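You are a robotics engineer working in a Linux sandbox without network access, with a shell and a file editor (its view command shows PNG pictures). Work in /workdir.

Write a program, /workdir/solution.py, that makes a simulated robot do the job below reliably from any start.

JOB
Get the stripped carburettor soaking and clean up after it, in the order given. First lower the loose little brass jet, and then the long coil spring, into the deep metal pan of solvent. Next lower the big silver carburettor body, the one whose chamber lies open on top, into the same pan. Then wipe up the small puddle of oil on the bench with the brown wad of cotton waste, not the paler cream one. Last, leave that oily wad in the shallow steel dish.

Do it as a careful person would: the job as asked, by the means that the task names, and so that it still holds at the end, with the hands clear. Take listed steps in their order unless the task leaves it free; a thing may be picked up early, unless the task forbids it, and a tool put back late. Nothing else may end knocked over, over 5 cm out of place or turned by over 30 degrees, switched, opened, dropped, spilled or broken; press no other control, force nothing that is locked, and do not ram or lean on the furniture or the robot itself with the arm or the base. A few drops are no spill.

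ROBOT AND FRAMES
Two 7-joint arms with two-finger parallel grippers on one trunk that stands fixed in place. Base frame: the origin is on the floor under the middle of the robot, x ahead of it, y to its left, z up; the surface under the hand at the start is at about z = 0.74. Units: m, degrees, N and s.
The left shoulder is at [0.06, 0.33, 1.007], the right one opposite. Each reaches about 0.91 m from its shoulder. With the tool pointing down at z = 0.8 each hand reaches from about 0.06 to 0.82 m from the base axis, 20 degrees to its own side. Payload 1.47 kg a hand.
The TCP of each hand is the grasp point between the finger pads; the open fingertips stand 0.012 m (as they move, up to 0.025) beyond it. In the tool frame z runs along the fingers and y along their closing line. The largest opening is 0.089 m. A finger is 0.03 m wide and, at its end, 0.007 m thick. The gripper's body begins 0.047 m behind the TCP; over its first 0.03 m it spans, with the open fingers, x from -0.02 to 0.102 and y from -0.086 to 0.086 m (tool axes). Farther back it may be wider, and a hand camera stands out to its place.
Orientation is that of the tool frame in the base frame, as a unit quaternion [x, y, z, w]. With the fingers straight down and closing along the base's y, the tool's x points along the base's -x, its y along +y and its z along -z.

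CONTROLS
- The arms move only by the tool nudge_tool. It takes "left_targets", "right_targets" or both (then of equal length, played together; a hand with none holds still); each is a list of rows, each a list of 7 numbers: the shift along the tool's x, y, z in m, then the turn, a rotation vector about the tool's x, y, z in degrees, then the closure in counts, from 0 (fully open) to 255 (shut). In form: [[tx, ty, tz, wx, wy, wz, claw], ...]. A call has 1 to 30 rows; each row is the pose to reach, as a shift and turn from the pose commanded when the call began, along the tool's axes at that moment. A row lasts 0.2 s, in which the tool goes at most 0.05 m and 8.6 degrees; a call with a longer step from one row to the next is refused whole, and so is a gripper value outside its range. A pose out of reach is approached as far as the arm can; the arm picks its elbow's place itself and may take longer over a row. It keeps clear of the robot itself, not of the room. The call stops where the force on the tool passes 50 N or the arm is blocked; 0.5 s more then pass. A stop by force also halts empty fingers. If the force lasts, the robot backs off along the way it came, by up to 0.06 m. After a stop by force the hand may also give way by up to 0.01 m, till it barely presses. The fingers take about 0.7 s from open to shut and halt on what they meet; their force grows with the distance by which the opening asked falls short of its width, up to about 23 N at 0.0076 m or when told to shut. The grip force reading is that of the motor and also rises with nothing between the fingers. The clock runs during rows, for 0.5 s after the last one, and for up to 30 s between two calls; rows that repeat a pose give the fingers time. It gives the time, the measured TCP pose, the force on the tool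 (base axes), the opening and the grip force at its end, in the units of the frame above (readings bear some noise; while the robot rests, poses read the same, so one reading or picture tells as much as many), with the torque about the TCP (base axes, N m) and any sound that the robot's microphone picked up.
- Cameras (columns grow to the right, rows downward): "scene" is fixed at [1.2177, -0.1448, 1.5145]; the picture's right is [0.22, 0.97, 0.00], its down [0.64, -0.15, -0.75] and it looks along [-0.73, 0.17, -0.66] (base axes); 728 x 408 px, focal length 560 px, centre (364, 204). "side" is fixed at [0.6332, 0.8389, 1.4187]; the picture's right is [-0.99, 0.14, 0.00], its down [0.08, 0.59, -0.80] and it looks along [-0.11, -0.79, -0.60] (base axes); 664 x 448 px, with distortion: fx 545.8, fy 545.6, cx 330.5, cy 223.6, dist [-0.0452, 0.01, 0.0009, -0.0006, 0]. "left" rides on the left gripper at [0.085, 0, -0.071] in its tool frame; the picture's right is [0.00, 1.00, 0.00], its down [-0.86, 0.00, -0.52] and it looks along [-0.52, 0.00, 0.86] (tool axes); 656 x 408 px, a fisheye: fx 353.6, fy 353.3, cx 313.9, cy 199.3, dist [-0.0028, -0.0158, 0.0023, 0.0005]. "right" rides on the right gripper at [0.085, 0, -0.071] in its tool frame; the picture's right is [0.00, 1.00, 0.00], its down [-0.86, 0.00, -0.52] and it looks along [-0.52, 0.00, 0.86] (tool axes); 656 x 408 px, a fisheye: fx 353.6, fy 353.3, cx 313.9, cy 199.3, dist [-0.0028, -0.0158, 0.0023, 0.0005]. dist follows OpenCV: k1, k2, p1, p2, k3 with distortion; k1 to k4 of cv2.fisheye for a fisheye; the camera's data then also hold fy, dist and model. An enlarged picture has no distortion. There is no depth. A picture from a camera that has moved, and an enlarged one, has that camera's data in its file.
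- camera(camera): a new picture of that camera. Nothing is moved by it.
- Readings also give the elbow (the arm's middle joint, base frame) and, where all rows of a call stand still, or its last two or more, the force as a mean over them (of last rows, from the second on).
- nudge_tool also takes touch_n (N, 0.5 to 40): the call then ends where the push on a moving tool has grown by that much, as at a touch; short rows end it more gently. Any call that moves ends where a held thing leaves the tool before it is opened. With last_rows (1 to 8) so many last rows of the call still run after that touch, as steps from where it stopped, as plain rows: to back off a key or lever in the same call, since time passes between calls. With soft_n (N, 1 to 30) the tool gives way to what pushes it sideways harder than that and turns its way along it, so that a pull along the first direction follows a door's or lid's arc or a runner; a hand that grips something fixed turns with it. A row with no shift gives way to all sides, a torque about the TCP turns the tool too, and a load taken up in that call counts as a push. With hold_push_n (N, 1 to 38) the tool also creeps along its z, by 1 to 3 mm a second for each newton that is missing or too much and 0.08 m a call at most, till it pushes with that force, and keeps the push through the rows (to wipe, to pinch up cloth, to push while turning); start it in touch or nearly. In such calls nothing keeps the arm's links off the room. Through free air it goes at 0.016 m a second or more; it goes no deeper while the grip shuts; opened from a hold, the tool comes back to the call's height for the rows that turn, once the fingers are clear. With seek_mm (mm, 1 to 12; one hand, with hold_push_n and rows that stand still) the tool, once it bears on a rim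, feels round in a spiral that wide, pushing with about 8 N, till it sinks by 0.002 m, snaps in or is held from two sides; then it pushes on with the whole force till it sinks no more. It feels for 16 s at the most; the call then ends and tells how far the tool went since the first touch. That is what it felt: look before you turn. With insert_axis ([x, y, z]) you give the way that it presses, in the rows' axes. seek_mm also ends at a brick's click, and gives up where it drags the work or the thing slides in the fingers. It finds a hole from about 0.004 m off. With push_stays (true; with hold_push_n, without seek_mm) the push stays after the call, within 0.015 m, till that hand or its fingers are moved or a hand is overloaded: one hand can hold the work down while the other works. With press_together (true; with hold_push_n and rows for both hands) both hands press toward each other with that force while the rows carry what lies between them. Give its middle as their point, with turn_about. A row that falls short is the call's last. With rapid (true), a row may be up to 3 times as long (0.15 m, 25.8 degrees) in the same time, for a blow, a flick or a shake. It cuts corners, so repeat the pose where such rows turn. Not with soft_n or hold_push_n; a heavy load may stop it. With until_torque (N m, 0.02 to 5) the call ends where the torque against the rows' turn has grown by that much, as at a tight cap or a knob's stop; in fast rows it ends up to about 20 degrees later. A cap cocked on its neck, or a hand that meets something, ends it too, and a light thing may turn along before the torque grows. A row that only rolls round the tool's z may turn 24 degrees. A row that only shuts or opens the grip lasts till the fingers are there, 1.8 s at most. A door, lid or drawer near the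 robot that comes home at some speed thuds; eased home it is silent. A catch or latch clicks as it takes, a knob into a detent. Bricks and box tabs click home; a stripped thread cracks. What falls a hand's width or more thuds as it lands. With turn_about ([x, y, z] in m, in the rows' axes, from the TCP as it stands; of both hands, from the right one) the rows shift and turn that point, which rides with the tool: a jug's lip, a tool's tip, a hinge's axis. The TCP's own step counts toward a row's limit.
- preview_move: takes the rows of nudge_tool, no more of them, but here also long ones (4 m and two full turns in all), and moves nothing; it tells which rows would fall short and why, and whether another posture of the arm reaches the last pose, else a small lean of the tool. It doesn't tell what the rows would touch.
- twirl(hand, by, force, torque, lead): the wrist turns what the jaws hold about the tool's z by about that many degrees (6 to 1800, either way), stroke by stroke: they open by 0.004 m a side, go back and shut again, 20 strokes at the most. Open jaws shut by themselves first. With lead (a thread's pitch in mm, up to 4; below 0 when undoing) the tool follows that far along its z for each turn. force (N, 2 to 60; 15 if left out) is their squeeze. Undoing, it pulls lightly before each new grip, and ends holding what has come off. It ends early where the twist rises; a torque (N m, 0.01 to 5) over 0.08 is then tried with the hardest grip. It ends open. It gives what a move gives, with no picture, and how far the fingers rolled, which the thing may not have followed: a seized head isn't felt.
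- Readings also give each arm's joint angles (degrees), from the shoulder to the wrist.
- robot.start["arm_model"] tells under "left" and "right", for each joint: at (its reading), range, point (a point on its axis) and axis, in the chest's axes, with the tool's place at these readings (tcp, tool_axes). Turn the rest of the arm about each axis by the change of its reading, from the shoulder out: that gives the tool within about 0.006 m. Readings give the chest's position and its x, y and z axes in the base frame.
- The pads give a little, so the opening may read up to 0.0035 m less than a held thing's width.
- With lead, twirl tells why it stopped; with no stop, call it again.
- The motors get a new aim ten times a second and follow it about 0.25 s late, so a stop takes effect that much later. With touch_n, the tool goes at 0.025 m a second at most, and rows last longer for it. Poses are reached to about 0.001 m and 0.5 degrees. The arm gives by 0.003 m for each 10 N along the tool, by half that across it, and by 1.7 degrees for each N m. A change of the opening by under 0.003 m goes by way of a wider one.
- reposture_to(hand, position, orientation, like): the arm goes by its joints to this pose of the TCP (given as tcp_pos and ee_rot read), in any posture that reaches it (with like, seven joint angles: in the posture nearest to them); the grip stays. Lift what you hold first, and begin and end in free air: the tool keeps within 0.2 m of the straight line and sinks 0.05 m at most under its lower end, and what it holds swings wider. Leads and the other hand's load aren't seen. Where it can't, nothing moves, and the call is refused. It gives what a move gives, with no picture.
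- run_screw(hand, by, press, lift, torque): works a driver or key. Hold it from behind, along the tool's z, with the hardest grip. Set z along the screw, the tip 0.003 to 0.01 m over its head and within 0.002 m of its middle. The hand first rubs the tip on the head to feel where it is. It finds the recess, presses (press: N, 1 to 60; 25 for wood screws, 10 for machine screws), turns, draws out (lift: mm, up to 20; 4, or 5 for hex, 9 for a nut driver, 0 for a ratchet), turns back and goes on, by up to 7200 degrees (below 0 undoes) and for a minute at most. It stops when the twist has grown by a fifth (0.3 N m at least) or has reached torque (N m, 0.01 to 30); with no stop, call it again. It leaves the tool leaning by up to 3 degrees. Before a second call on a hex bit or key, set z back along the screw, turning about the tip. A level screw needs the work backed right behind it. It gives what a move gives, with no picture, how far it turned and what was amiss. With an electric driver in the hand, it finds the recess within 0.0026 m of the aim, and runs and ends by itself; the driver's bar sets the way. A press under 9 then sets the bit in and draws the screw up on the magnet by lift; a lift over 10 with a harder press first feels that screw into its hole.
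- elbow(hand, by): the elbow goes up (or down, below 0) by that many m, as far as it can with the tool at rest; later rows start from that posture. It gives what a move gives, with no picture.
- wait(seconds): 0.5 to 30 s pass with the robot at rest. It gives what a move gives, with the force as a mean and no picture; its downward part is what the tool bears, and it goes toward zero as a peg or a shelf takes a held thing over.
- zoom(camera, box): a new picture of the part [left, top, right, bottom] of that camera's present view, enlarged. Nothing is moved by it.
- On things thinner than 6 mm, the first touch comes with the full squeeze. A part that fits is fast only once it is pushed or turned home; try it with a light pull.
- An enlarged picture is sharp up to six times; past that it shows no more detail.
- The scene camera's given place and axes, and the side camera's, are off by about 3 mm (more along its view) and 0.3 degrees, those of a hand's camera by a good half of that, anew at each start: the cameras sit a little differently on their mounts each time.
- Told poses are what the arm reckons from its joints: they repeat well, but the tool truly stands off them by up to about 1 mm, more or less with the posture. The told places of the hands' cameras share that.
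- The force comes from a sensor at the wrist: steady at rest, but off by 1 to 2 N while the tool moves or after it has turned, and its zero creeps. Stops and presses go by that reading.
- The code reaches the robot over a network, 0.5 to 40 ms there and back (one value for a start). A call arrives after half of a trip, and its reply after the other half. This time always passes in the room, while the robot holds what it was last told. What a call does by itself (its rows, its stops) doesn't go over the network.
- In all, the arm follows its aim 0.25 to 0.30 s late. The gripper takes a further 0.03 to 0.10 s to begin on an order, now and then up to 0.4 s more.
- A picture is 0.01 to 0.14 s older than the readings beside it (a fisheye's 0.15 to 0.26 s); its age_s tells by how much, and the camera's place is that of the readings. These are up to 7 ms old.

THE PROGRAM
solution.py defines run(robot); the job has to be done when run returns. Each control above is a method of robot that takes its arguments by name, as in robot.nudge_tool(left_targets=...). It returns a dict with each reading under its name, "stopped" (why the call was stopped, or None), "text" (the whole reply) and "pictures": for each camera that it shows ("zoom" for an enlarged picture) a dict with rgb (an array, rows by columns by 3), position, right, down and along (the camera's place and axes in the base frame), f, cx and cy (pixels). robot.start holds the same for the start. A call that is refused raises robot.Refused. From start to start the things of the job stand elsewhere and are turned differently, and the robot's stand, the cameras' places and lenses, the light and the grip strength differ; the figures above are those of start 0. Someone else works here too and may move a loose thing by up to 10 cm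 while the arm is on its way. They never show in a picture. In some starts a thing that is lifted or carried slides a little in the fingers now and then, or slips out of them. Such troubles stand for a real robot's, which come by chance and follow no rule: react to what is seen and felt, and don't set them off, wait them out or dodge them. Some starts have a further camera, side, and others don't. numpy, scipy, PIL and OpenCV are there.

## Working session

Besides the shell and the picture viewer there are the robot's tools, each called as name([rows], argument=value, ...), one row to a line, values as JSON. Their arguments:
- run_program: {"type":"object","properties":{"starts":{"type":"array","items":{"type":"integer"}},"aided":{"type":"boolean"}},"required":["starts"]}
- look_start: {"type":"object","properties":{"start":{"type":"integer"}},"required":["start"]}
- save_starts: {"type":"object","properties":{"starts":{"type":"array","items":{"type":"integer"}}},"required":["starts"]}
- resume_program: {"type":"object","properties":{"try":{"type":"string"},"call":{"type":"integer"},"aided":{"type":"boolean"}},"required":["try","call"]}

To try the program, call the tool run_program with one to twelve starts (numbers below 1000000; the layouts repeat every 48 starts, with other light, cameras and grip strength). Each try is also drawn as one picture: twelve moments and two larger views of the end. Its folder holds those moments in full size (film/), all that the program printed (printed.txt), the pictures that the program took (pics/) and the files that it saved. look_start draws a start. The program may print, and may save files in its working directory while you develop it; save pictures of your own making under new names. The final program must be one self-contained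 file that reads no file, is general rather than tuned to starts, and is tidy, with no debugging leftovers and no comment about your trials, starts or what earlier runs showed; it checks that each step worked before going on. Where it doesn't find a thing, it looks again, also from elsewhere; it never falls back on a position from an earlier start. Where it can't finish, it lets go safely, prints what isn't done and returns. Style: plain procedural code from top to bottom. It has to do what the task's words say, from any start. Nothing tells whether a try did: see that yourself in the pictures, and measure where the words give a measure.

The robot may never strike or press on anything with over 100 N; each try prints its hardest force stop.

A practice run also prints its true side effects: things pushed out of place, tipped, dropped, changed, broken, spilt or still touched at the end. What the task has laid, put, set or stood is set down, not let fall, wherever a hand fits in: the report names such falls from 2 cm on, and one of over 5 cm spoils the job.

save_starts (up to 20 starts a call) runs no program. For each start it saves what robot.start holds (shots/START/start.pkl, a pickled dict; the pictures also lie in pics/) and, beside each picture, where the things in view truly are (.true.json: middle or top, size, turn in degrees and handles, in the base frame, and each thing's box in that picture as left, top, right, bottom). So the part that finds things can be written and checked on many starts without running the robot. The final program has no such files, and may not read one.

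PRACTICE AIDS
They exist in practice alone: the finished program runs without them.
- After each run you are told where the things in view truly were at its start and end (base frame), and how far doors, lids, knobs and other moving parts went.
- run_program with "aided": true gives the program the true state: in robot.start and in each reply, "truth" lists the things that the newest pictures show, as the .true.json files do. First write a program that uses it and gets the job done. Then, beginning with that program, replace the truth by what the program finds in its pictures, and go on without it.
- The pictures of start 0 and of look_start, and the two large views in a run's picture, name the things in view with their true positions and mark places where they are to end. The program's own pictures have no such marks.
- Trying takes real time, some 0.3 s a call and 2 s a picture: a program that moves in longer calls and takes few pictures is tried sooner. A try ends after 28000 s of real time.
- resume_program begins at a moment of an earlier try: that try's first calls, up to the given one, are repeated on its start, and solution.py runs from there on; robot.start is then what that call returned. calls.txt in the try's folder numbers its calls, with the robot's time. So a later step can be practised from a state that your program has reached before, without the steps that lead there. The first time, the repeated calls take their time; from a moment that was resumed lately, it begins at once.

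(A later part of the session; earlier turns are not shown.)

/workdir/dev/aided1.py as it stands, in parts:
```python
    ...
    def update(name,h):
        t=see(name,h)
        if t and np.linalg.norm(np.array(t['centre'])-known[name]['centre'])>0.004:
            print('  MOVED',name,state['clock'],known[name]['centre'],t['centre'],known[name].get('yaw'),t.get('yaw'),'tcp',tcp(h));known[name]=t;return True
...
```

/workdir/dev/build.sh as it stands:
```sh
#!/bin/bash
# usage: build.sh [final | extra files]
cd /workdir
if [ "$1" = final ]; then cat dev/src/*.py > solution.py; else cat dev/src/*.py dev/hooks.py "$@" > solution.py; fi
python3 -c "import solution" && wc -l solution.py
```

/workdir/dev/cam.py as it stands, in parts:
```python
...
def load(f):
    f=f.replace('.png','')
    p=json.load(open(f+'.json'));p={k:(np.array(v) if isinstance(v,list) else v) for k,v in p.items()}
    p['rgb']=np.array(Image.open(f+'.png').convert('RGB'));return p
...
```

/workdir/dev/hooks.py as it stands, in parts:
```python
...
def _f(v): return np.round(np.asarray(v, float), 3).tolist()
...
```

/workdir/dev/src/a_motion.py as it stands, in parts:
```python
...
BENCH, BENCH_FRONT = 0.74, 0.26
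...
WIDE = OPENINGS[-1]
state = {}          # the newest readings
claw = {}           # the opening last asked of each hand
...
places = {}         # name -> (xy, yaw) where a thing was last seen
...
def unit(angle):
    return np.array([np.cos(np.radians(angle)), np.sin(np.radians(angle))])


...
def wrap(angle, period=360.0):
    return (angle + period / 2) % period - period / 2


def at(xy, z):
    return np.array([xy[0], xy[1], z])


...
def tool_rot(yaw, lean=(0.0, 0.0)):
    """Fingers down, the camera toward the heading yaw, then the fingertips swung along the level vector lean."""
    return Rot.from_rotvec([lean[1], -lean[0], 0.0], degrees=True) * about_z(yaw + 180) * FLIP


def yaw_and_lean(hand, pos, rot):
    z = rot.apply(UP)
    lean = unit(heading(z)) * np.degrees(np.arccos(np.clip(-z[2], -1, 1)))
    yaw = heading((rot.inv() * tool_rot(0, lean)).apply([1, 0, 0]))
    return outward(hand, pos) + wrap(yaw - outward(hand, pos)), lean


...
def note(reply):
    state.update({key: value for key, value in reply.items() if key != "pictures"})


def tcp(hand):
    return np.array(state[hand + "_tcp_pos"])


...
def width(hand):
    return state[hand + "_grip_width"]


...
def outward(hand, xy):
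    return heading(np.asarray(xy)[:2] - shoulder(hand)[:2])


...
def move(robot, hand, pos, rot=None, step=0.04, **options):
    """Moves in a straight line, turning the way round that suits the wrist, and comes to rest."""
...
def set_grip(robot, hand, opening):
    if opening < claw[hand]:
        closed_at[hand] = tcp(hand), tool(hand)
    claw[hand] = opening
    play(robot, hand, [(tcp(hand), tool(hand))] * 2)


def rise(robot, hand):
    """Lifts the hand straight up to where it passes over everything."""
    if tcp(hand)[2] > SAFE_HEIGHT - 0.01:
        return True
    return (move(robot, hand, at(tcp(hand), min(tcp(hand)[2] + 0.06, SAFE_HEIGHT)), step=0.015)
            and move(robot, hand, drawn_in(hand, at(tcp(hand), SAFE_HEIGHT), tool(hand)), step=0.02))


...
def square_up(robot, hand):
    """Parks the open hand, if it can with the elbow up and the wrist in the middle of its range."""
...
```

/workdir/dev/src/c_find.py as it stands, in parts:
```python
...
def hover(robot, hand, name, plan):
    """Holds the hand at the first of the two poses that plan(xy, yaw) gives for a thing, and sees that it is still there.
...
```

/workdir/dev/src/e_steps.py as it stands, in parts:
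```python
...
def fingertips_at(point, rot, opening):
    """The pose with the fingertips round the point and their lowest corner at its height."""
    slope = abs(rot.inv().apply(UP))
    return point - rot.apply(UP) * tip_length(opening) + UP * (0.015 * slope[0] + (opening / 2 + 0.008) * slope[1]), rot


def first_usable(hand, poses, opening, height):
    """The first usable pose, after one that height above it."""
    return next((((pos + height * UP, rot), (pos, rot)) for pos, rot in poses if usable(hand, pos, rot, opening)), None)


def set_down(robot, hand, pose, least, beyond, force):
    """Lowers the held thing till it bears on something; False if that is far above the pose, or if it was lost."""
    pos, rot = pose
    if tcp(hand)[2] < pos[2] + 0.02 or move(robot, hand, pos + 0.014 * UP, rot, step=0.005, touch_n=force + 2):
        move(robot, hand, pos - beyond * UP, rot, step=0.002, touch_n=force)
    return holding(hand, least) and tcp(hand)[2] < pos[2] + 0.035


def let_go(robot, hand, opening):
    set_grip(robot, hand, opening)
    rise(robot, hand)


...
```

View /workdir/dev/m.png

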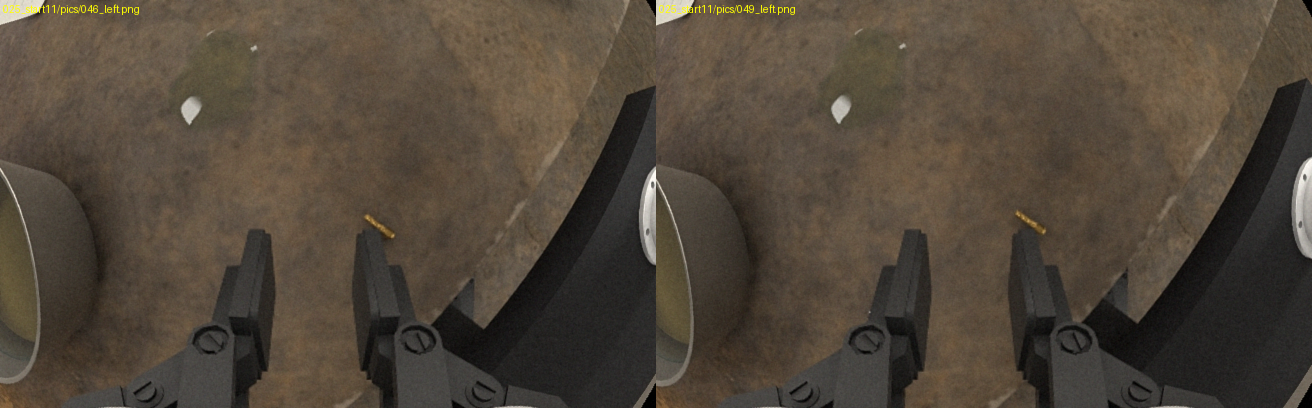

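```bash
cd /workdir && python3 - <<'E'
import re,glob
for f in sorted(glob.glob('runs/02[578]_*/trace.txt')):
    v=[(float(m[1]),float(m[2])) for l in open(f) if ('wipe_oil' in l or 'put_wad' in l) and (m:=re.search(r' r \[.*?\] w (\S+) g (\S+)',l))]
    v=[x for x in v if x[0]<0.044]
    if v: print(f[5:17],len(v),'w',min(x[0] for x in v),max(x[0] for x in v),'g',min(x[1] for x in v),max(x[1] for x in v))
E
grep -E "pick_wad|wipe_oil>(move|travel)" runs/027_start16/trace.txt | cut -c1-150 | head -30
```

```text
025_start0/t 28 w 0.0381 0.0381 g 7.8 9.1
025_start1/t 28 w 0.0376 0.0376 g 8.2 9.4
025_start10/ 28 w 0.0367 0.0372 g 7.8 9.6
025_start11/ 28 w 0.0371 0.0371 g 8.0 9.3
025_start12/ 28 w 0.0381 0.0384 g 7.7 9.2
025_start2/t 29 w 0.0367 0.0437 g 7.6 10.0
025_start3/t 28 w 0.0367 0.0373 g 8.0 9.1
025_start4/t 28 w 0.0368 0.0373 g 7.9 9.8
025_start6/t 28 w 0.0375 0.0381 g 7.7 8.9
025_start7/t 28 w 0.0374 0.0374 g 8.2 9.1
025_start8/t 28 w 0.0375 0.038 g 7.9 8.9
025_start9/t 28 w 0.0363 0.0363 g 8.3 9.4
027_start13/ 28 w 0.0377 0.038 g 8.2 9.5
027_start15/ 28 w 0.0372 0.0376 g 8.3 9.2
027_start16/ 31 w 0.0353 0.038 g 2.1 9.7
027_start17/ 29 w 0.0368 0.0439 g 6.3 9.7
027_start18/ 28 w 0.0372 0.0376 g 8.5 10.1
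027_start19/ 28 w 0.0372 0.0376 g 8.2 9.4
027_start53/ 28 w 0.0373 0.0373 g 7.7 9.3
027_start62/ 28 w 0.0372 0.0372 g 8.0 9.4
028_start48/ 35 w 0.0348 0.0389 g 0.0 9.7
028_start49/ 36 w 0.0348 0.0437 g 0.0 9.5
028_start51/ 35 w 0.0345 0.038 g 0.1 9.2
 188.2 105 wipe_oil>pick_wad>hover>locate>confirm>look>travel>park>move l [0.401, 0.551, 0.98] w 0.0887 g 0.1 F [-0.1, 0.2, 0.1] 
 192.0 106 wipe_oil>pick_wad>hover>locate>confirm>look>travel>move r [0.734, -0.092, 0.916] w 0.0887 g 0.2 F [-1.8, 0.2, 1.2] 
 195.7 107 camera right wipe_oil>pick_wad>hover>locate>confirm>look
 195.7 108 wipe_oil>pick_wad>hover>travel>move r [0.764, -0.084, 0.9] w 0.0887 g 0.1 F [-1.4, 0.4, 0.3] 
 198.1 109 wipe_oil>pick_wad>hover>travel>move r [0.765, -0.084, 0.826] w 0.0887 g 0.1 F [0.1, 0.0, 0.2] 
 201.8 110 camera right wipe_oil>pick_wad>hover
 201.8 111 wipe_oil>pick_wad>move r [0.765, -0.084, 0.772] w 0.0887 g 0.0 F [-0.1, -0.3, 0.1] 
 205.5 112 wipe_oil>pick_wad>set_grip r [0.765, -0.084, 0.773] w 0.0608 g 2.2 F [0.7, -0.5, 1.3] 
 207.3 113 wipe_oil>pick_wad>set_grip r [0.765, -0.084, 0.774] w 0.0472 g 5.7 F [0.2, -0.3, 2.0] 
 209.1 114 wipe_oil>pick_wad>set_grip r [0.766, -0.084, 0.774] w 0.038 g 8.4 F [-0.2, -0.6, 2.9] 
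 210.3 115 wipe_oil>pick_wad>rise>move r [0.765, -0.084, 0.833] w 0.0373 g 6.4 F [-0.1, -0.3, -0.5] 
 212.1 116 wipe_oil>pick_wad>rise>move r [0.766, -0.084, 0.9] w 0.036 g 3.3 F [0.0, -0.3, -0.7] 
 213.6 117 wipe_oil>travel>move r [0.582, -0.097, 0.9] w 0.0356 g 2.7 F [0.0, -0.3, -0.5] 
 215.6 118 wipe_oil>travel>move r [0.583, -0.096, 0.793] w 0.036 g 3.6 F [0.5, 0.3, 1.2] 
 220.8 119 wipe_oil>move r [0.583, -0.097, 0.79] w 0.036 g 3.9 F [0.9, 0.3, 2.8] STOP stopped in row 5 (right hand): the force on the tool changed
 222.3 120 wipe_oil>move r [0.528, 0.001, 0.779] w 0.0364 g 5.1 F [2.6, -4.6, 9.4] 
 226.0 121 wipe_oil>move r [0.538, 0.014, 0.776] w 0.0367 g 5.7 F [-2.2, -6.6, 13.7] 
 227.4 122 wipe_oil>move r [0.595, -0.077, 0.777] w 0.0373 g 6.9 F [-4.0, 6.7, 14.3] 
 231.1 123 wipe_oil>move r [0.612, -0.08, 0.776] w 0.0373 g 6.9 F [-7.4, 4.8, 17.3] 
 232.5 124 wipe_oil>move r [0.565, 0.009, 0.77] w 0.0376 g 7.6 F [3.3, -5.7, 13.6] 
 236.2 125 wipe_oil>move r [0.566, 0.032, 0.772] w 0.0376 g 7.0 F [0.6, -5.7, 10.3] 
 237.6 126 wipe_oil>move r [0.625, -0.058, 0.778] w 0.0373 g 6.4 F [-3.4, 5.4, 12.7] 
 241.4 127 wipe_oil>move r [0.578, 0.019, 0.771] w 0.0376 g 6.6 F [3.0, -5.4, 11.2] 
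 244.9 128 wipe_oil>move r [0.554, 0.024, 0.773] w 0.0376 g 7.4 F [4.3, -1.7, 8.1] 
 246.3 129 wipe_oil>move r [0.608, -0.069, 0.777] w 0.0373 g 7.2 F [-2.9, 5.4, 13.2] 
 250.0 130 wipe_oil>move r [0.601, -0.088, 0.777] w 0.0373 g 6.4 F [1.4, 7.3, 13.9] 
 251.4 131 wipe_oil>move r [0.542, 0.001, 0.768] w 0.0367 g 5.3 F [3.2, -4.4, 9.3] 
 255.1 132 wipe_oil>move r [0.523, 0.006, 0.772] w 0.0367 g 6.0 F [3.0, -1.4, 6.0] 
 256.5 133 wipe_oil>move r [0.579, -0.09, 0.778] w 0.0373 g 6.5 F [-3.3, 5.0, 11.3] 
 270.4 139 put_wad_in_dish>pick_wad>hover>locate>confirm>look>travel>park>move l [0.4, 0.55, 0.982] w 0.0887 g 0.1 F [-0.2, 0.0, 0.1] 
```

```bash
cd /workdir && awk '$1>=256' runs/027_start16/trace.txt | cut -c1-190 | head -50
```

```text
 256.5 133 wipe_oil>move r [0.579, -0.09, 0.778] w 0.0373 g 6.5 F [-3.3, 5.0, 11.3] 
 260.2 134 wipe_oil>oil_left>look>travel>park>rise>move r [0.58, -0.095, 0.831] w 0.0353 g 2.9 F [0.4, 0.0, -0.1] 
 261.8 135 wipe_oil>oil_left>look>travel>park>rise>move r [0.58, -0.095, 0.899] w 0.0353 g 2.1 F [0.3, -0.5, -0.6] 
 263.4 136 wipe_oil>oil_left>look>travel>park>move r [0.398, -0.52, 0.98] w 0.0353 g 2.1 F [0.5, -0.3, -0.3] 
 266.5 137 wipe_oil>oil_left>look>travel>move l [0.549, -0.013, 0.915] w 0.0887 g 0.1 F [0.2, 0.0, 0.4] 
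 270.4 138 camera left wipe_oil>oil_left>look
 270.4 139 put_wad_in_dish>pick_wad>hover>locate>confirm>look>travel>park>move l [0.4, 0.55, 0.982] w 0.0887 g 0.1 F [-0.2, 0.0, 0.1] 
 274.2 140 put_wad_in_dish>pick_wad>hover>locate>confirm>look>travel>move r [0.734, -0.093, 0.915] w 0.0884 g 0.1 F [0.6, -0.2, 0.4] 
 278.6 141 camera right put_wad_in_dish>pick_wad>hover>locate>confirm>look
 278.6   spot wad 0.12 0.0 [0.768, -0.081] 0
 278.6   spot wad 0.3 0.07 [0.588, -0.595] -179
 278.6   spot wad 0.3 2.6 [0.766, -0.083] 71
 278.6   spot wad 0.3 3.16 [0.768, -0.073] 77
 278.6   spot wad 0.3 0.81 [0.752, 0.008] -170
 278.6   spot wad 0.3 0.0 [0.349, 0.117] 0
 278.6 142 put_wad_in_dish>pick_wad>hover>locate>confirm>look>travel>move r [0.734, -0.086, 0.916] w 0.0884 g 0.0 F [0.7, 0.1, 0.2] 
 281.0 143 camera right put_wad_in_dish>pick_wad>hover>locate>confirm>look
 281.0   spot wad 0.12 0.0 [0.768, -0.073] 0
 281.0 144 put_wad_in_dish>pick_wad>hover>locate>confirm>look>travel>move r [0.719, -0.007, 0.914] w 0.0884 g 0.0 F [0.1, 0.4, 0.7] 
 282.3 145 camera right put_wad_in_dish>pick_wad>hover>locate>confirm>look
 282.3   spot wad 0.12 0.0 [0.752, 0.008] 0
 282.3 146 put_wad_in_dish>pick_wad>hover>locate>survey>look>travel>move r [0.367, -0.23, 0.995] w 0.0884 g 0.0 F [0.1, 0.1, 0.6] 
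 285.4 147 camera right put_wad_in_dish>pick_wad>hover>locate>survey>look
 285.4 148 put_wad_in_dish>pick_wad>hover>locate>survey>look>travel>move r [0.644, -0.188, 0.995] w 0.0884 g 0.1 F [0.4, 0.2, 0.5] 
 288.5 149 camera right put_wad_in_dish>pick_wad>hover>locate>survey>look
 288.5 150 put_wad_in_dish>pick_wad>hover>locate>survey>look>travel>park>move r [0.401, -0.521, 0.98] w 0.0884 g 0.0 F [0.3, -0.3, 0.1] 
 291.7 151 put_wad_in_dish>pick_wad>hover>locate>survey>look>travel>move l [0.724, 0.206, 0.996] w 0.0887 g 0.1 F [0.4, 0.0, 0.6] 
 295.0 152 camera left put_wad_in_dish>pick_wad>hover>locate>survey>look
 295.0 153 put_wad_in_dish>pick_wad>hover>locate>survey>look>travel>move l [0.534, 0.284, 0.996] w 0.0887 g 0.1 F [0.3, 0.2, -0.1] 
 297.1 154 camera left put_wad_in_dish>pick_wad>hover>locate>survey>look
 297.1 155 put_wad_in_dish>pick_wad>hover>locate>survey>look>travel>move l [0.314, 0.141, 0.999] w 0.0887 g 0.1 F [0.2, -0.2, 0.3] 
 299.3 156 camera left put_wad_in_dish>pick_wad>hover>locate>survey>look
 299.3   spot wad 0.3 2.7 [0.517, -0.507] -152
 299.3   spot wad 0.3 0.0 [0.681, -0.18] 0
 299.3   spot wad 0.3 1.19 [0.612, 0.327] -169
 299.3   spot wad 0.3 0.45 [0.649, 0.362] 114
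 299.3   spot wad 0.3 0.32 [0.654, 0.332] 118
 299.3 157 put_wad_in_dish>pick_wad>hover>locate>confirm>look>travel>park>move l [0.401, 0.55, 0.98] w 0.0887 g 0.0 F [0.5, -0.1, 0.3] 
 303.2 158 put_wad_in_dish>pick_wad>hover>locate>confirm>look>travel>move r [0.484, -0.494, 0.915] w 0.0884 g 0.0 F [0.3, -0.1, 0.7] 
 305.0 159 camera right put_wad_in_dish>pick_wad>hover>locate>confirm>look
 305.0   spot wad 0.12 1.64 [0.528, -0.513] -175
 305.0 160 put_wad_in_dish>pick_wad>hover>travel>move r [0.528, -0.514, 0.9] w 0.0884 g 0.1 F [-0.3, -0.3, -0.3] 
 306.9 161 put_wad_in_dish>pick_wad>hover>travel>move r [0.527, -0.514, 0.822] w 0.0884 g 0.1 F [0.1, 0.7, 0.1] 
 310.8 162 camera right put_wad_in_dish>pick_wad>hover
 310.8   spot wad 0.03 1.46 [0.542, -0.516] -148
 310.8 163 put_wad_in_dish>pick_wad>move r [0.528, -0.513, 0.768] w 0.0884 g 0.0 F [-0.2, -0.6, -0.4] 
 314.5 164 put_wad_in_dish>pick_wad>set_grip r [0.529, -0.514, 0.768] w 0.0616 g 3.8 F [-0.5, 0.0, 1.6] 
 316.6 165 put_wad_in_dish>pick_wad>set_grip r [0.529, -0.514, 0.768] w 0.0472 g 6.7 F [0.2, -0.4, 2.4] 
 318.0 166 put_wad_in_dish>pick_wad>set_grip r [0.529, -0.514, 0.769] w 0.038 g 9.7 F [0.3, -0.9, 3.5] 
 319.1 167 put_wad_in_dish>pick_wad>rise>move r [0.529, -0.514, 0.827] w 0.0376 g 8.9 F [-0.2, -0.1, -0.4] 
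```

View /workdir/runs/027_start16/film.png

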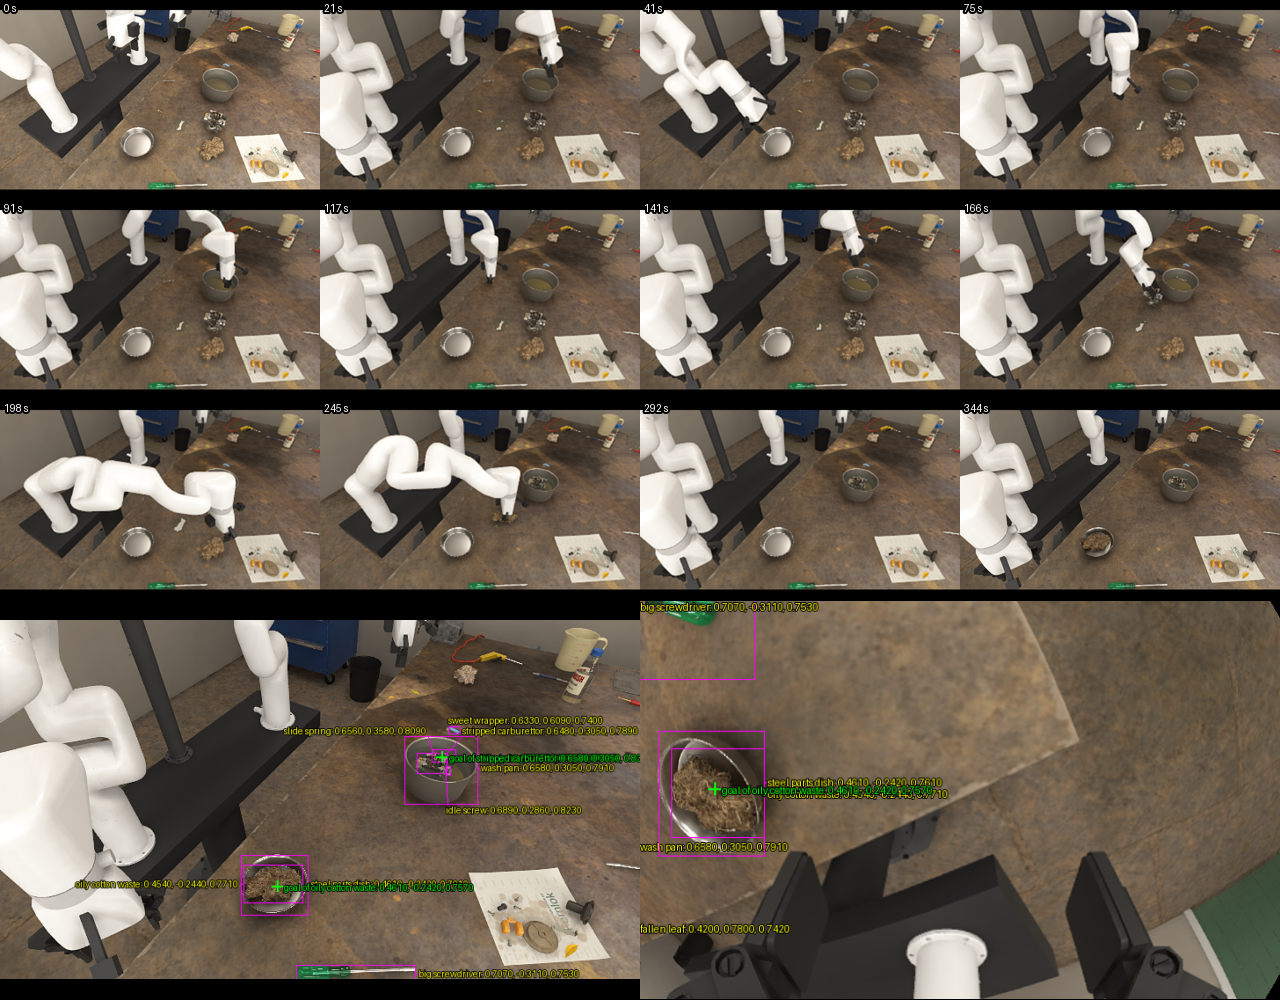

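```bash
cd /workdir && grep -l -i "wad\|cotton" dev/*.py; for f in dev/exp[2-8].py dev/aided1.py; do if grep -q -i "cotton\|wad" $f; then echo "== $f"; grep -n -i -B1 -A12 "cotton" $f | head -50; fi; done | cut -c1-200 | head -120; ls runs | cut -c1-3 | uniq | tr '\n' ' '
```

```text
dev/aided1.py
dev/data1.py
dev/data2.py
dev/env.py
dev/ev1.py
dev/ev5.py
dev/exp10.py
dev/t3.py
dev/vis0.py
== dev/aided1.py
111-    mv(h,[0.35,0.5,1.05],easy_yaw(h,[0.35,0.5]),(0,0))
112:    h='right';name='oily cotton waste'
113-    j=np.array(T(st,'main jet')['centre']);pud=j+[0.13,-0.02,0]
114-    for k in range(3):
115-        c=np.array(known[name]['centre']);cs=np.array(known[name]['corners'])
116-        yaw=easy_yaw(h,c,heading(cs[0]+cs[1]-cs[2]-cs[3]))
117-        mv(h,at(c,0.88),yaw,least_lean(h,at(c,0.88)))
118-        if update(name,h):continue
119-        mv(h,at(c,0.81),yaw,least_lean(h,at(c,0.78)))
120-        if update(name,h):mv(h,at(c,0.88));continue
121-        break
122-    mv(h,at(c,0.767),step=0.004,touch_n=8)
123-    set_grip(robot,h,counts(0.035));rel('shut',name,h)
124-    mv(h,at(c,0.83),step=0.02);rel('lift',name,h)
002 003 004 005 006 007 008 009 010 011 012 013 014 015 016 017 018 019 020 021 022 023 024 025 026 027 028 
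```

```bash
cd /workdir && cat > dev/exp11.py <<'E'


# dev only: how the wad takes a harder squeeze
def dev_run(robot):
    note(robot.start); claw.update(left=WIDE, right=WIDE)
    for hand in ('right', 'left'): square_up(robot, hand)
    robot.camera(camera='scene')
    places['wad'] = np.array(known['oily cotton waste']['centre'][:2]), 0
    places['pan'] = np.array(known['wash pan']['centre'][:2]), 0
    def rel(tag):
        robot.camera(camera='right'); t = known['oily cotton waste']
        print(tag, width('right'), state['right_grasp_force'], _f(np.array(t['centre']) - tcp('right')), t.get('size'), state['right_wrist_force'])
    for final in (0.035, 0.02, 0.0):
        claw['right'] = WIDE
        pose = hover(robot, 'right', 'wad', wad_poses)
        move(robot, 'right', *pose, step=0.004, touch_n=8)
        for opening in (0.06, 0.045, 0.035, 0.02, 0.0):
            if opening >= final: set_grip(robot, 'right', opening)
        rel(f'shut {final}')
        rise(robot, 'right'); rel('up')
        move(robot, 'right', tcp('right') - [0.15, 0, 0]); robot.wait(seconds=10); move(robot, 'right', at(pose[0], 0.9)); rel('waved')
        robot.camera(camera='scene')
        set_down(robot, 'right', pose, 0.002, 0.002, 2.5); let_go(robot, 'right', WIDE)
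E
dev/build.sh dev/exp11.py
```

```text
1232 solution.py
```

run_program(starts=[0,16], aided=true)

```text
start 0: the program ran to its end; ended at 155 s after 77 calls; force stops 0; side effects: none; picture: runs/029_start0/film.png
truly, at the start (base frame, m): main jet middle [0.396, -0.06, 0.743], turned -90.0 degrees; wash pan middle [0.545, 0.303, 0.791], turned -48.0 degrees; slide spring middle [0.303, 0.259, 0.748], turned -94.0 degrees; stripped carburettor middle [0.77, 0.259, 0.785], turned -62.0 degrees; oily cotton waste middle [0.717, -0.134, 0.756]; steel parts dish middle [0.331, -0.306, 0.761], turned 141.0 degrees; choke knob middle [0.727, 0.243, 0.793], slid to 0.0 (shut 0.0, open 0.013)
truly, at the end (base frame, m): main jet middle [0.396, -0.06, 0.743], turned -90.0 degrees; wash pan middle [0.545, 0.303, 0.791], turned -48.0 degrees; slide spring middle [0.303, 0.259, 0.748], turned -94.0 degrees; stripped carburettor middle [0.77, 0.259, 0.785], turned -62.0 degrees; oily cotton waste middle [0.714, -0.129, 0.756]; steel parts dish middle [0.331, -0.306, 0.761], turned 141.0 degrees; bowl screw middle [0.86, -0.089, 0.743], turned 72.0 degrees; plunger nut middle [0.878, -0.064, 0.746], turned -125.0 degrees; twin float middle [0.904, -0.101, 0.749], turned -67.0 degrees; bowl screw middle [0.91, -0.137, 0.743], turned 9.0 degrees; bowl screw middle [0.909, -0.045, 0.743], turned -69.0 degrees; bowl screw middle [0.904, -0.021, 0.743], turned -19.0 degrees; fallen leaf middle [0.305, 0.642, 0.742], turned -125.0 degrees; printed wrapper middle [0.942, -0.037, 0.74], its own corners [[0.788, -0.011, 0.746], [0.911, -0.191, 0.74], [1.096, -0.063, 0.744], [0.973, 0.116, 0.747]], 100% lying open; diaphragm cover middle [0.964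, -0.091, 0.749], turned -80.0 degrees; fallen leaf middle [0.37, 0.73, 0.742], turned 153.0 degrees
truly, parts that move: choke knob slides from 0 (shut) to 13 (open) mm: 0 at the start, 0 to 0 on the way, 0 at the end; idle screw turns from 0 (shut) to 540 (open) degrees: 180 at the start, 180 to 180 on the way, 180 at the end
shut 0.035 0.0381 9.7 [-0.001, -0.006, -0.012] None [1.2, -0.7, 3.4]
up 0.0377 9.2 [-0.001, -0.006, -0.012] None [0.1, -0.1, -0.1]
waved 0.0377 8.9 [-0.001, -0.006, -0.012] None [0.2, 0.1, -0.1]
shut 0.02 0.0255 19.3 [-0.002, -0.006, -0.012] None [0.5, -0.2, 2.8]
up 0.0265 16.5 [-0.002, -0.006, -0.013] None [-0.1, 0.1, -0.1]
waved 0.0265 17.4 [-0.002, -0.006, -0.012] None [-0.2, -0.1, -0.2]
shut 0.0 0.0245 20.3 [-0.001, -0.004, -0.012] None [0.8, -0.5, 3.6]
up 0.0245 20.1 [-0.001, -0.004, -0.012] None [-0.1, 0.3, -0.2]
waved 0.0245 19.7 [-0.001, -0.004, -0.012] None [-0.2, 0.1, -0.2]

start 16: the program ran to its end; ended at 147 s after 75 calls; force stops 0; side effects: none; picture: runs/029_start16/film.png
truly, at the start (base frame, m): main jet middle [0.446, -0.01, 0.743], turned -90.0 degrees; wash pan middle [0.658, 0.305, 0.791], turned -140.0 degrees; slide spring middle [0.366, 0.236, 0.748], turned 31.0 degrees; stripped carburettor middle [0.725, 0.05, 0.785], turned 7.0 degrees; oily cotton waste middle [0.767, -0.084, 0.756]; steel parts dish middle [0.461, -0.242, 0.761], turned 32.0 degrees
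truly, at the end (base frame, m): main jet middle [0.446, -0.01, 0.743], turned -90.0 degrees; wash pan middle [0.658, 0.305, 0.791], turned -140.0 degrees; slide spring middle [0.366, 0.236, 0.748], turned 31.0 degrees; stripped carburettor middle [0.725, 0.05, 0.785], turned 7.0 degrees; oily cotton waste middle [0.769, -0.109, 0.756]; steel parts dish middle [0.461, -0.242, 0.761], turned 32.0 degrees; idle screw middle [0.766, 0.031, 0.819], turned to 180.0 degrees (shut 0.0, open 540.0); choke knob middle [0.724, 0.004, 0.793], slid to 0.0 (shut 0.0, open 0.013); throttle lever middle [0.754, 0.02, 0.787], turned to -0.0 degrees (shut 0.0, open 75.0); pilot jet middle [0.732, 0.051, 0.823], turned 7.0 degrees; bowl screw middle [0.91, -0.039, 0.743], turned 72.0 degrees; plunger nut middle [0.928, -0.014, 0.746], turned -125.0 degrees; twin float middle [0.954, -0.051, 0.749], turned -67.0 degrees; bowl screw middle [0.96, -0.087, 0.743], turned 9.0 degrees; bowl screw middle [0.959, 0.005, 0.743], turned -69.0 degrees; bowl screw middle [0.954, 0.029, 0.743], turned -19.0 degrees
truly, parts that move: choke knob slides from 0 (shut) to 13 (open) mm: 0 at the start, 0 to 0 on the way, 0 at the end; idle screw turns from 0 (shut) to 540 (open) degrees: 180 at the start, 180 to 180 on the way, 180 at the end; throttle lever turns from 0 (shut) to 75 (open) degrees: -0 at the start, -0 to -0 on the way, -0 at the end
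shut 0.035 0.0373 8.8 [0.003, 0.001, -0.018] None [0.3, -0.9, 3.3]
up 0.0364 7.4 [0.004, 0.0, -0.027] None [0.2, -0.5, 0.0]
waved 0.0364 5.1 [0.001, -0.003, -0.035] None [0.0, -0.4, -0.2]
shut 0.02 0.0256 16.5 [0.005, 0.001, -0.018] None [-0.1, -0.3, 3.8]
up 0.0223 9.0 [0.001, -0.001, -0.036] None [0.3, -0.3, 0.1]
waved 0.022 7.0 [-0.0, -0.002, -0.04] None [-0.3, -0.5, 0.8]
shut 0.0 0.0223 22.3 [0.003, -0.001, -0.019] None [0.2, -0.9, 5.1]
up 0.0004 0.1 [-0.014, -0.03, -0.075] None [-0.1, -0.2, -0.3]
waved 0.0004 0.1 [-0.014, -0.029, -0.143] None [0.0, -0.2, 0.3]
```

```bash
cd /workdir && python3 - <<'E'
import re,glob
for f in sorted(glob.glob('runs/02[45789]_*/trace.txt')):
    L=open(f).read().split('\n')
    for i,l in enumerate(L):
        if 'pick_wad>move' in l or ('029' in f and l.split()[2:3]==['dev_run>move'] and '0.77' in l):
            print(f[5:17],re.search(r'\[.*?\]',l)[0],[re.search(r'w (\S+) g (\S+)',x).groups() for x in L[i+3:i+8] if ' w ' in x], 'STOP' in l)
E
grep -E "spot wad|set_grip|dev_run>move" runs/029_start16/trace.txt | cut -c1-140 | head -12; grep -o '"yaw": [^,]*\|"corners": [^]]*]]' runs/029_start16/log.json | head -0; sed -n '/^def wad_poses/,/^def pick_wad/p' solution.py
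```

```text
024_start14/ [0.669, -0.032, 0.767] [('0.0381', '9.3'), ('0.0375', '8.0'), ('0.0375', '8.5'), ('0.0375', '7.8'), ('0.0375', '8.0')] False
024_start5/t [0.766, -0.132, 0.77] [('0.0375', '8.7'), ('0.0375', '8.6'), ('0.0375', '8.8'), ('0.0375', '8.3'), ('0.0375', '8.7')] False
025_start0/t [0.718, -0.13, 0.767] [('0.0381', '9.1'), ('0.0381', '8.4'), ('0.0381', '8.5'), ('0.0381', '8.0'), ('0.0381', '8.3')] False
025_start1/t [0.717, -0.079, 0.768] [('0.0376', '8.9'), ('0.0376', '8.3'), ('0.0376', '9.4'), ('0.0376', '8.4'), ('0.0376', '8.2')] False
025_start10/ [0.718, -0.133, 0.767] [('0.0372', '9.6'), ('0.0367', '8.3'), ('0.0367', '8.5'), ('0.0367', '8.9'), ('0.0367', '8.0')] False
025_start11/ [0.717, -0.127, 0.768] [('0.0371', '9.3'), ('0.0371', '8.9'), ('0.0371', '9.2'), ('0.0371', '8.3'), ('0.0371', '8.9')] False
025_start12/ [0.718, -0.082, 0.768] [('0.0384', '9.2'), ('0.0381', '8.1'), ('0.0381', '7.8'), ('0.0381', '8.1'), ('0.0381', '7.8')] False
025_start2/t [0.668, -0.025, 0.768] [('0.0371', '9.6'), ('0.0367', '9.8'), ('0.0367', '9.3'), ('0.0367', '9.2'), ('0.0367', '9.6')] False
025_start3/t [0.766, -0.135, 0.77] [('0.0373', '8.9'), ('0.0367', '8.3'), ('0.0367', '8.6'), ('0.0367', '8.5'), ('0.0367', '8.7')] False
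025_start4/t [0.668, -0.131, 0.768] [('0.0373', '9.8'), ('0.0368', '9.0'), ('0.0368', '9.0'), ('0.0368', '9.1'), ('0.0368', '8.9')] False
025_start6/t [0.716, -0.033, 0.77] [('0.0381', '8.4'), ('0.0375', '7.9'), ('0.0375', '8.3'), ('0.0375', '8.1'), ('0.0375', '8.3')] False
025_start7/t [0.718, -0.081, 0.768] [('0.0374', '8.9'), ('0.0374', '8.3'), ('0.0374', '8.8'), ('0.0374', '8.7'), ('0.0374', '8.4')] False
025_start8/t [0.718, -0.079, 0.768] [('0.038', '8.6'), ('0.0375', '8.7'), ('0.0375', '8.6'), ('0.0375', '8.3'), ('0.0375', '8.9')] False
025_start9/t [0.666, -0.131, 0.768] [('0.0363', '9.4'), ('0.0363', '9.1'), ('0.0363', '9.1'), ('0.0363', '8.9'), ('0.0363', '8.5')] False
027_start13/ [0.67, -0.074, 0.768] [('0.038', '9.5'), ('0.0377', '8.4'), ('0.0377', '8.8'), ('0.0377', '8.4'), ('0.0377', '8.2')] False
027_start15/ [0.718, -0.08, 0.768] [('0.0376', '9.0'), ('0.0372', '9.2'), ('0.0372', '8.8'), ('0.0372', '8.6'), ('0.0372', '8.4')] False
027_start16/ [0.765, -0.084, 0.772] [('0.038', '8.4'), ('0.0373', '6.4'), ('0.036', '3.3'), ('0.0356', '2.7'), ('0.036', '3.6')] False
027_start16/ [0.528, -0.513, 0.768] [('0.038', '9.7'), ('0.0376', '8.9'), ('0.0376', '8.8'), ('0.0376', '8.4')] False
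027_start17/ [0.718, -0.079, 0.768] [('0.0368', '9.4'), ('0.0368', '8.3'), ('0.0368', '8.6'), ('0.0368', '8.8'), ('0.0368', '8.4')] False
027_start18/ [0.668, -0.127, 0.767] [('0.0376', '9.1'), ('0.0372', '8.5'), ('0.0372', '9.4'), ('0.0372', '8.8'), ('0.0372', '8.8')] False
027_start19/ [0.766, -0.13, 0.77] [('0.0376', '9.4'), ('0.0372', '8.5'), ('0.0372', '8.8'), ('0.0372', '8.6'), ('0.0372', '8.4')] False
027_start53/ [0.767, -0.134, 0.769] [('0.0373', '8.6'), ('0.0373', '8.1'), ('0.0373', '8.8'), ('0.0373', '8.7'), ('0.0373', '8.5')] False
027_start62/ [0.67, -0.028, 0.768] [('0.0372', '8.8'), ('0.0372', '9.1'), ('0.0372', '8.8'), ('0.0372', '8.6'), ('0.0372', '8.9')] False
028_start48/ [0.717, -0.128, 0.768] [('0.0389', '9.1'), ('0.0389', '8.2'), ('0.0389', '8.7'), ('0.0389', '8.2'), ('0.0389', '8.2')] False
028_start48/ [0.524, -0.158, 0.768] [('0.0389', '9.3'), ('0.0383', '8.4'), ('0.0383', '8.3'), ('0.0348', '0.1')] False
028_start48/ [0.406, -0.428, 0.768] [('0.0389', '9.7'), ('0.0383', '8.8'), ('0.0383', '9.3'), ('0.0383', '9.0')] False
028_start49/ [0.718, -0.081, 0.768] [('0.0364', '9.4'), ('0.0364', '9.5'), ('0.0364', '8.6'), ('0.0352', '0.1'), ('0.0888', '0.1')] False
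028_start49/ [0.639, -0.099, 0.768] [('0.0372', '9.3'), ('0.0367', '8.9'), ('0.0348', '0.0'), ('0.0888', '0.0')] False
028_start49/ [0.629, -0.11, 0.768] [('0.0367', '9.3'), ('0.0367', '8.5'), ('0.0367', '8.2'), ('0.0367', '8.7'), ('0.0367', '8.8')] False
028_start51/ [0.767, -0.131, 0.77] [('0.038', '8.7'), ('0.0375', '8.4'), ('0.0348', '0.1'), ('0.0887', '0.0')] False
028_start51/ [0.764, -0.148, 0.771] [('0.0375', '8.8'), ('0.0372', '8.1'), ('0.0372', '8.1'), ('0.0345', '0.1'), ('0.0887', '0.0')] False
028_start51/ [0.661, -0.162, 0.768] [('0.038', '8.7'), ('0.038', '8.7'), ('0.038', '8.2'), ('0.038', '8.3'), ('0.038', '8.4')] False
029_start16/ [0.764, -0.085, 0.771] [('0.0373', '8.8'), ('0.0367', '7.6'), ('0.0364', '7.4')] False
029_start16/ [0.766, -0.084, 0.772] [('0.0373', '8.7'), ('0.0256', '16.5'), ('0.0232', '10.4'), ('0.0223', '9.0')] False
029_start16/ [0.769, -0.078, 0.772] [('0.038', '7.8'), ('0.0256', '17.4'), ('0.0223', '22.3'), ('0.0004', '0.1')] False
  13.1   spot wad 0.12 2.75 [0.769, -0.082] 71
  18.9   spot wad 0.03 2.34 [0.77, -0.074] 57
  18.9 11 dev_run>move r [0.764, -0.085, 0.771] w 0.0887 g 0.0 F [0.1, -0.3, 0.0] 
  22.6 12 dev_run>set_grip r [0.765, -0.085, 0.773] w 0.0608 g 2.9 F [0.3, -0.4, 1.4] 
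  23.9 13 dev_run>set_grip r [0.765, -0.085, 0.773] w 0.0448 g 6.2 F [0.2, -0.6, 2.3] 
  25.3 14 dev_run>set_grip r [0.766, -0.084, 0.773] w 0.0373 g 8.8 F [0.3, -0.9, 3.3] 
  29.6 19 dev_run>move r [0.615, -0.085, 0.901] w 0.0364 g 4.8 F [0.5, -0.1, 0.2] 
  31.2 21 dev_run>move r [0.765, -0.084, 0.899] w 0.0364 g 5.1 F [0.0, -0.4, -0.2] 
  50.5 26 dev_run>let_go>set_grip r [0.765, -0.085, 0.784] w 0.0887 g 0.1 F [-0.2, 0.1, 0.0] 
  57.1   spot wad 0.12 2.81 [0.77, -0.081] 69
  63.0   spot wad 0.03 2.47 [0.773, -0.076] 63
  63.0 34 dev_run>move r [0.766, -0.084, 0.772] w 0.0887 g 0.1 F [0.1, 0.1, 0.2] 
def wad_poses(xy, yaw):
    out = outward("right", xy)
    near = out + wrap(yaw - out, 180)
    way = near - np.clip(near - out, -15, 15)
    options = itertools.product((0, 6, 12, 18, 25, 32, 40), (way + wrap(out - way, 180) * 0.5, out))
    return first_usable("right", (fingertips_at(at(xy, BENCH + 0.004), tool_rot(way, unit(toward) * lean), 0.045)
                                  for lean, toward in options), WIDE, 0.055)


def pick_wad(robot):
```

```bash
cd /workdir && python3 - <<'E'
import glob,json
for s in range(20):
    for f in glob.glob(f'shots/{s}/pics/*scene*.true.json')+glob.glob(f'shots/{s}/*scene*.true.json'):
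        d=json.load(open(f));d=d if isinstance(d,list) else d.get('things',d.get('truth'))
        print(s,[t['centre'] for t in d if 'oily' in t['name']],end='; ')
E
cat > dev/exp11.py <<'E'


# dev only: grips on the far wad
def dev_run(robot):
    note(robot.start); claw.update(left=WIDE, right=WIDE)
    for hand in ('right', 'left'): square_up(robot, hand)
    robot.camera(camera='scene')
    places['wad'] = np.array(known['oily cotton waste']['centre'][:2]), 0
    places['pan'] = np.array(known['wash pan']['centre'][:2]), 0
    def rel():
        robot.camera(camera='right'); t = known['oily cotton waste']
        return f"{width('right')} {state['right_grasp_force']} {_f(np.array(t['centre']) - tcp('right'))}"
    for clip, share, z, final in VARIANTS:
        def plan(xy, yaw):
            out = outward("right", xy)
            near = out + wrap(yaw - out, 180)
            way = near - np.clip(near - out, -clip, clip)
            return first_usable("right", (fingertips_at(at(xy, BENCH + z), tool_rot(way, unit(way + wrap(out - way, 180) * share) * lean), 0.045)
                                          for lean in range(0, 41, 2)), WIDE, 0.055)
        claw['right'] = WIDE
        pose = hover(robot, 'right', 'wad', plan)
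        if pose is None: print('none'); continue
        move(robot, 'right', *pose, step=0.004, touch_n=8)
        for opening in (0.06, 0.045, 0.035):
            if opening >= final: set_grip(robot, 'right', opening)
        lean = np.hypot(*yaw_and_lean('right', *pose)[1]); F = state['right_wrist_force']
        a = rel(); rise(robot, 'right'); b = rel()
        move(robot, 'right', tcp('right') - [0.15, 0, 0]); robot.wait(seconds=10); move(robot, 'right', at(pose[0], 0.9)); c = rel()
        print(clip, share, z, final, 'lean', round(lean), _f(pose[0]), F, '|', a, '|', b, '|', c)
        set_down(robot, 'right', pose, 0.002, 0.002, 2.5); let_go(robot, 'right', WIDE)
VARIANTS = [(15, 0.5, 0.001, 0.035), (15, 0, 0.001, 0.035), (30, 0, 0.001, 0.035), (15, 0.5, 0.001, 0.045), (30, 0, 0.001, 0.045), (45, 0, 0.001, 0.045)]
E
dev/build.sh dev/exp11.py
```

```text
0 [[0.717, -0.134, 0.756]]; 1 [[0.717, -0.084, 0.756]]; 2 [[0.667, -0.034, 0.756]]; 3 [[0.767, -0.134, 0.756]]; 4 [[0.667, -0.134, 0.756]]; 5 [[0.767, -0.134, 0.756]]; 6 [[0.717, -0.034, 0.756]]; 7 [[0.717, -0.084, 0.756]]; 8 [[0.717, -0.084, 0.756]]; 9 [[0.667, -0.134, 0.756]]; 10 [[0.717, -0.134, 0.756]]; 11 [[0.717, -0.134, 0.756]]; 12 [[0.717, -0.084, 0.756]]; 13 [[0.667, -0.084, 0.756]]; 14 [[0.667, -0.034, 0.756]]; 15 [[0.717, -0.084, 0.756]]; 16 [[0.767, -0.084, 0.756]]; 17 [[0.717, -0.084, 0.756]]; 18 [[0.667, -0.134, 0.756]]; 19 [[0.767, -0.134, 0.756]]; 1240 solution.py
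```

run_program(starts=[16], aided=true)

```text
start 16: the program ran to its end; ended at 285 s after 134 calls; force stops 0; side effects: none; picture: runs/030_start16/film.png
truly, at the start (base frame, m): main jet middle [0.446, -0.01, 0.743], turned -90.0 degrees; wash pan middle [0.658, 0.305, 0.791], turned -140.0 degrees; slide spring middle [0.366, 0.236, 0.748], turned 31.0 degrees; stripped carburettor middle [0.725, 0.05, 0.785], turned 7.0 degrees; oily cotton waste middle [0.767, -0.084, 0.756]; steel parts dish middle [0.461, -0.242, 0.761], turned 32.0 degrees
truly, at the end (base frame, m): main jet middle [0.446, -0.01, 0.743], turned -90.0 degrees; wash pan middle [0.658, 0.305, 0.791], turned -140.0 degrees; slide spring middle [0.366, 0.236, 0.748], turned 31.0 degrees; stripped carburettor middle [0.725, 0.05, 0.785], turned 7.0 degrees; oily cotton waste middle [0.789, -0.079, 0.756]; steel parts dish middle [0.461, -0.242, 0.761], turned 32.0 degrees; idle screw middle [0.766, 0.031, 0.819], turned to 180.0 degrees (shut 0.0, open 540.0); choke knob middle [0.724, 0.004, 0.793], slid to 0.0 (shut 0.0, open 0.013); throttle lever middle [0.754, 0.02, 0.787], turned to -0.0 degrees (shut 0.0, open 75.0); pilot jet middle [0.732, 0.051, 0.823], turned 7.0 degrees; bowl screw middle [0.91, -0.039, 0.743], turned 72.0 degrees; plunger nut middle [0.928, -0.014, 0.746], turned -125.0 degrees; twin float middle [0.954, -0.051, 0.749], turned -67.0 degrees; bowl screw middle [0.96, -0.087, 0.743], turned 9.0 degrees; bowl screw middle [0.959, 0.005, 0.743], turned -69.0 degrees; bowl screw middle [0.954, 0.029, 0.743], turned -19.0 degrees
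truly, parts that move: choke knob slides from 0 (shut) to 13 (open) mm: 0 at the start, 0 to 0 on the way, 0 at the end; idle screw turns from 0 (shut) to 540 (open) degrees: 180 at the start, 180 to 180 on the way, 180 at the end; throttle lever turns from 0 (shut) to 75 (open) degrees: -0 at the start, -0 to -0 on the way, -0 at the end
15 0.5 0.001 0.035 lean 10 [0.766, -0.084, 0.768] [0.8, -0.4, 2.6] | 0.0376 9.0 [0.003, -0.0, -0.013] | 0.0376 8.2 [0.002, 0.0, -0.015] | 0.0376 8.1 [0.003, 0.001, -0.015]
15 0 0.001 0.035 lean 12 [0.77, -0.086, 0.767] [-0.2, -0.4, 2.6] | 0.0376 9.4 [0.003, 0.002, -0.012] | 0.0373 7.7 [0.002, 0.002, -0.013] | 0.0373 8.2 [0.003, 0.003, -0.012]
30 0 0.001 0.035 lean 12 [0.774, -0.086, 0.767] [0.1, -0.1, 2.4] | 0.0373 9.3 [0.003, 0.001, -0.011] | 0.0373 8.5 [0.003, 0.0, -0.012] | 0.0373 8.5 [0.003, 0.001, -0.012]
15 0.5 0.001 0.045 lean 12 [0.776, -0.086, 0.769] [-0.1, 0.1, 1.9] | 0.0475 6.1 [0.002, 0.001, -0.013] | 0.0475 5.1 [0.003, 0.0, -0.015] | 0.0475 4.7 [0.003, 0.0, -0.015]
30 0 0.001 0.045 lean 12 [0.78, -0.087, 0.767] [-0.1, -0.7, 1.9] | 0.0475 6.4 [0.004, -0.0, -0.012] | 0.0472 5.6 [0.004, 0.0, -0.012] | 0.0472 5.4 [0.004, 0.001, -0.012]
45 0 0.001 0.045 lean 12 [0.78, -0.086, 0.767] [0.4, -0.6, 1.8] | 0.0472 4.7 [0.014, 0.005, -0.007] | 0.0468 4.1 [0.013, 0.005, -0.009] | 0.0468 4.7 [0.014, 0.006, -0.009]
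```

```bash
cd /workdir && python3 - <<'E'
import re,glob,collections
C=collections.Counter()
for f in sorted(glob.glob('runs/02[4578]_*/trace.txt')):
    for l in open(f):
        m=re.search(r' w (\S+) g (\S+)',l)
        if m and 0.6<float(m[2])<4.5: C[(l.split()[2].replace('dev_run>',''),round(float(m[1]),2),round(float(m[2])))]+=1
for k,v in sorted(C.items()): print(k,v)
E
```

```text
('put_wad_in_dish>pick_wad>set_grip', 0.06, 3) 2
('put_wad_in_dish>pick_wad>set_grip', 0.06, 4) 1
('wipe_oil>move', 0.04, 4) 1
('wipe_oil>oil_left>look>travel>park>move', 0.04, 2) 1
('wipe_oil>oil_left>look>travel>park>rise>move', 0.04, 2) 1
('wipe_oil>oil_left>look>travel>park>rise>move', 0.04, 3) 1
('wipe_oil>pick_wad>rise>move', 0.04, 3) 1
('wipe_oil>pick_wad>set_grip', 0.06, 2) 12
('wipe_oil>pick_wad>set_grip', 0.06, 3) 17
('wipe_oil>travel>move', 0.04, 3) 1
('wipe_oil>travel>move', 0.04, 4) 1
```

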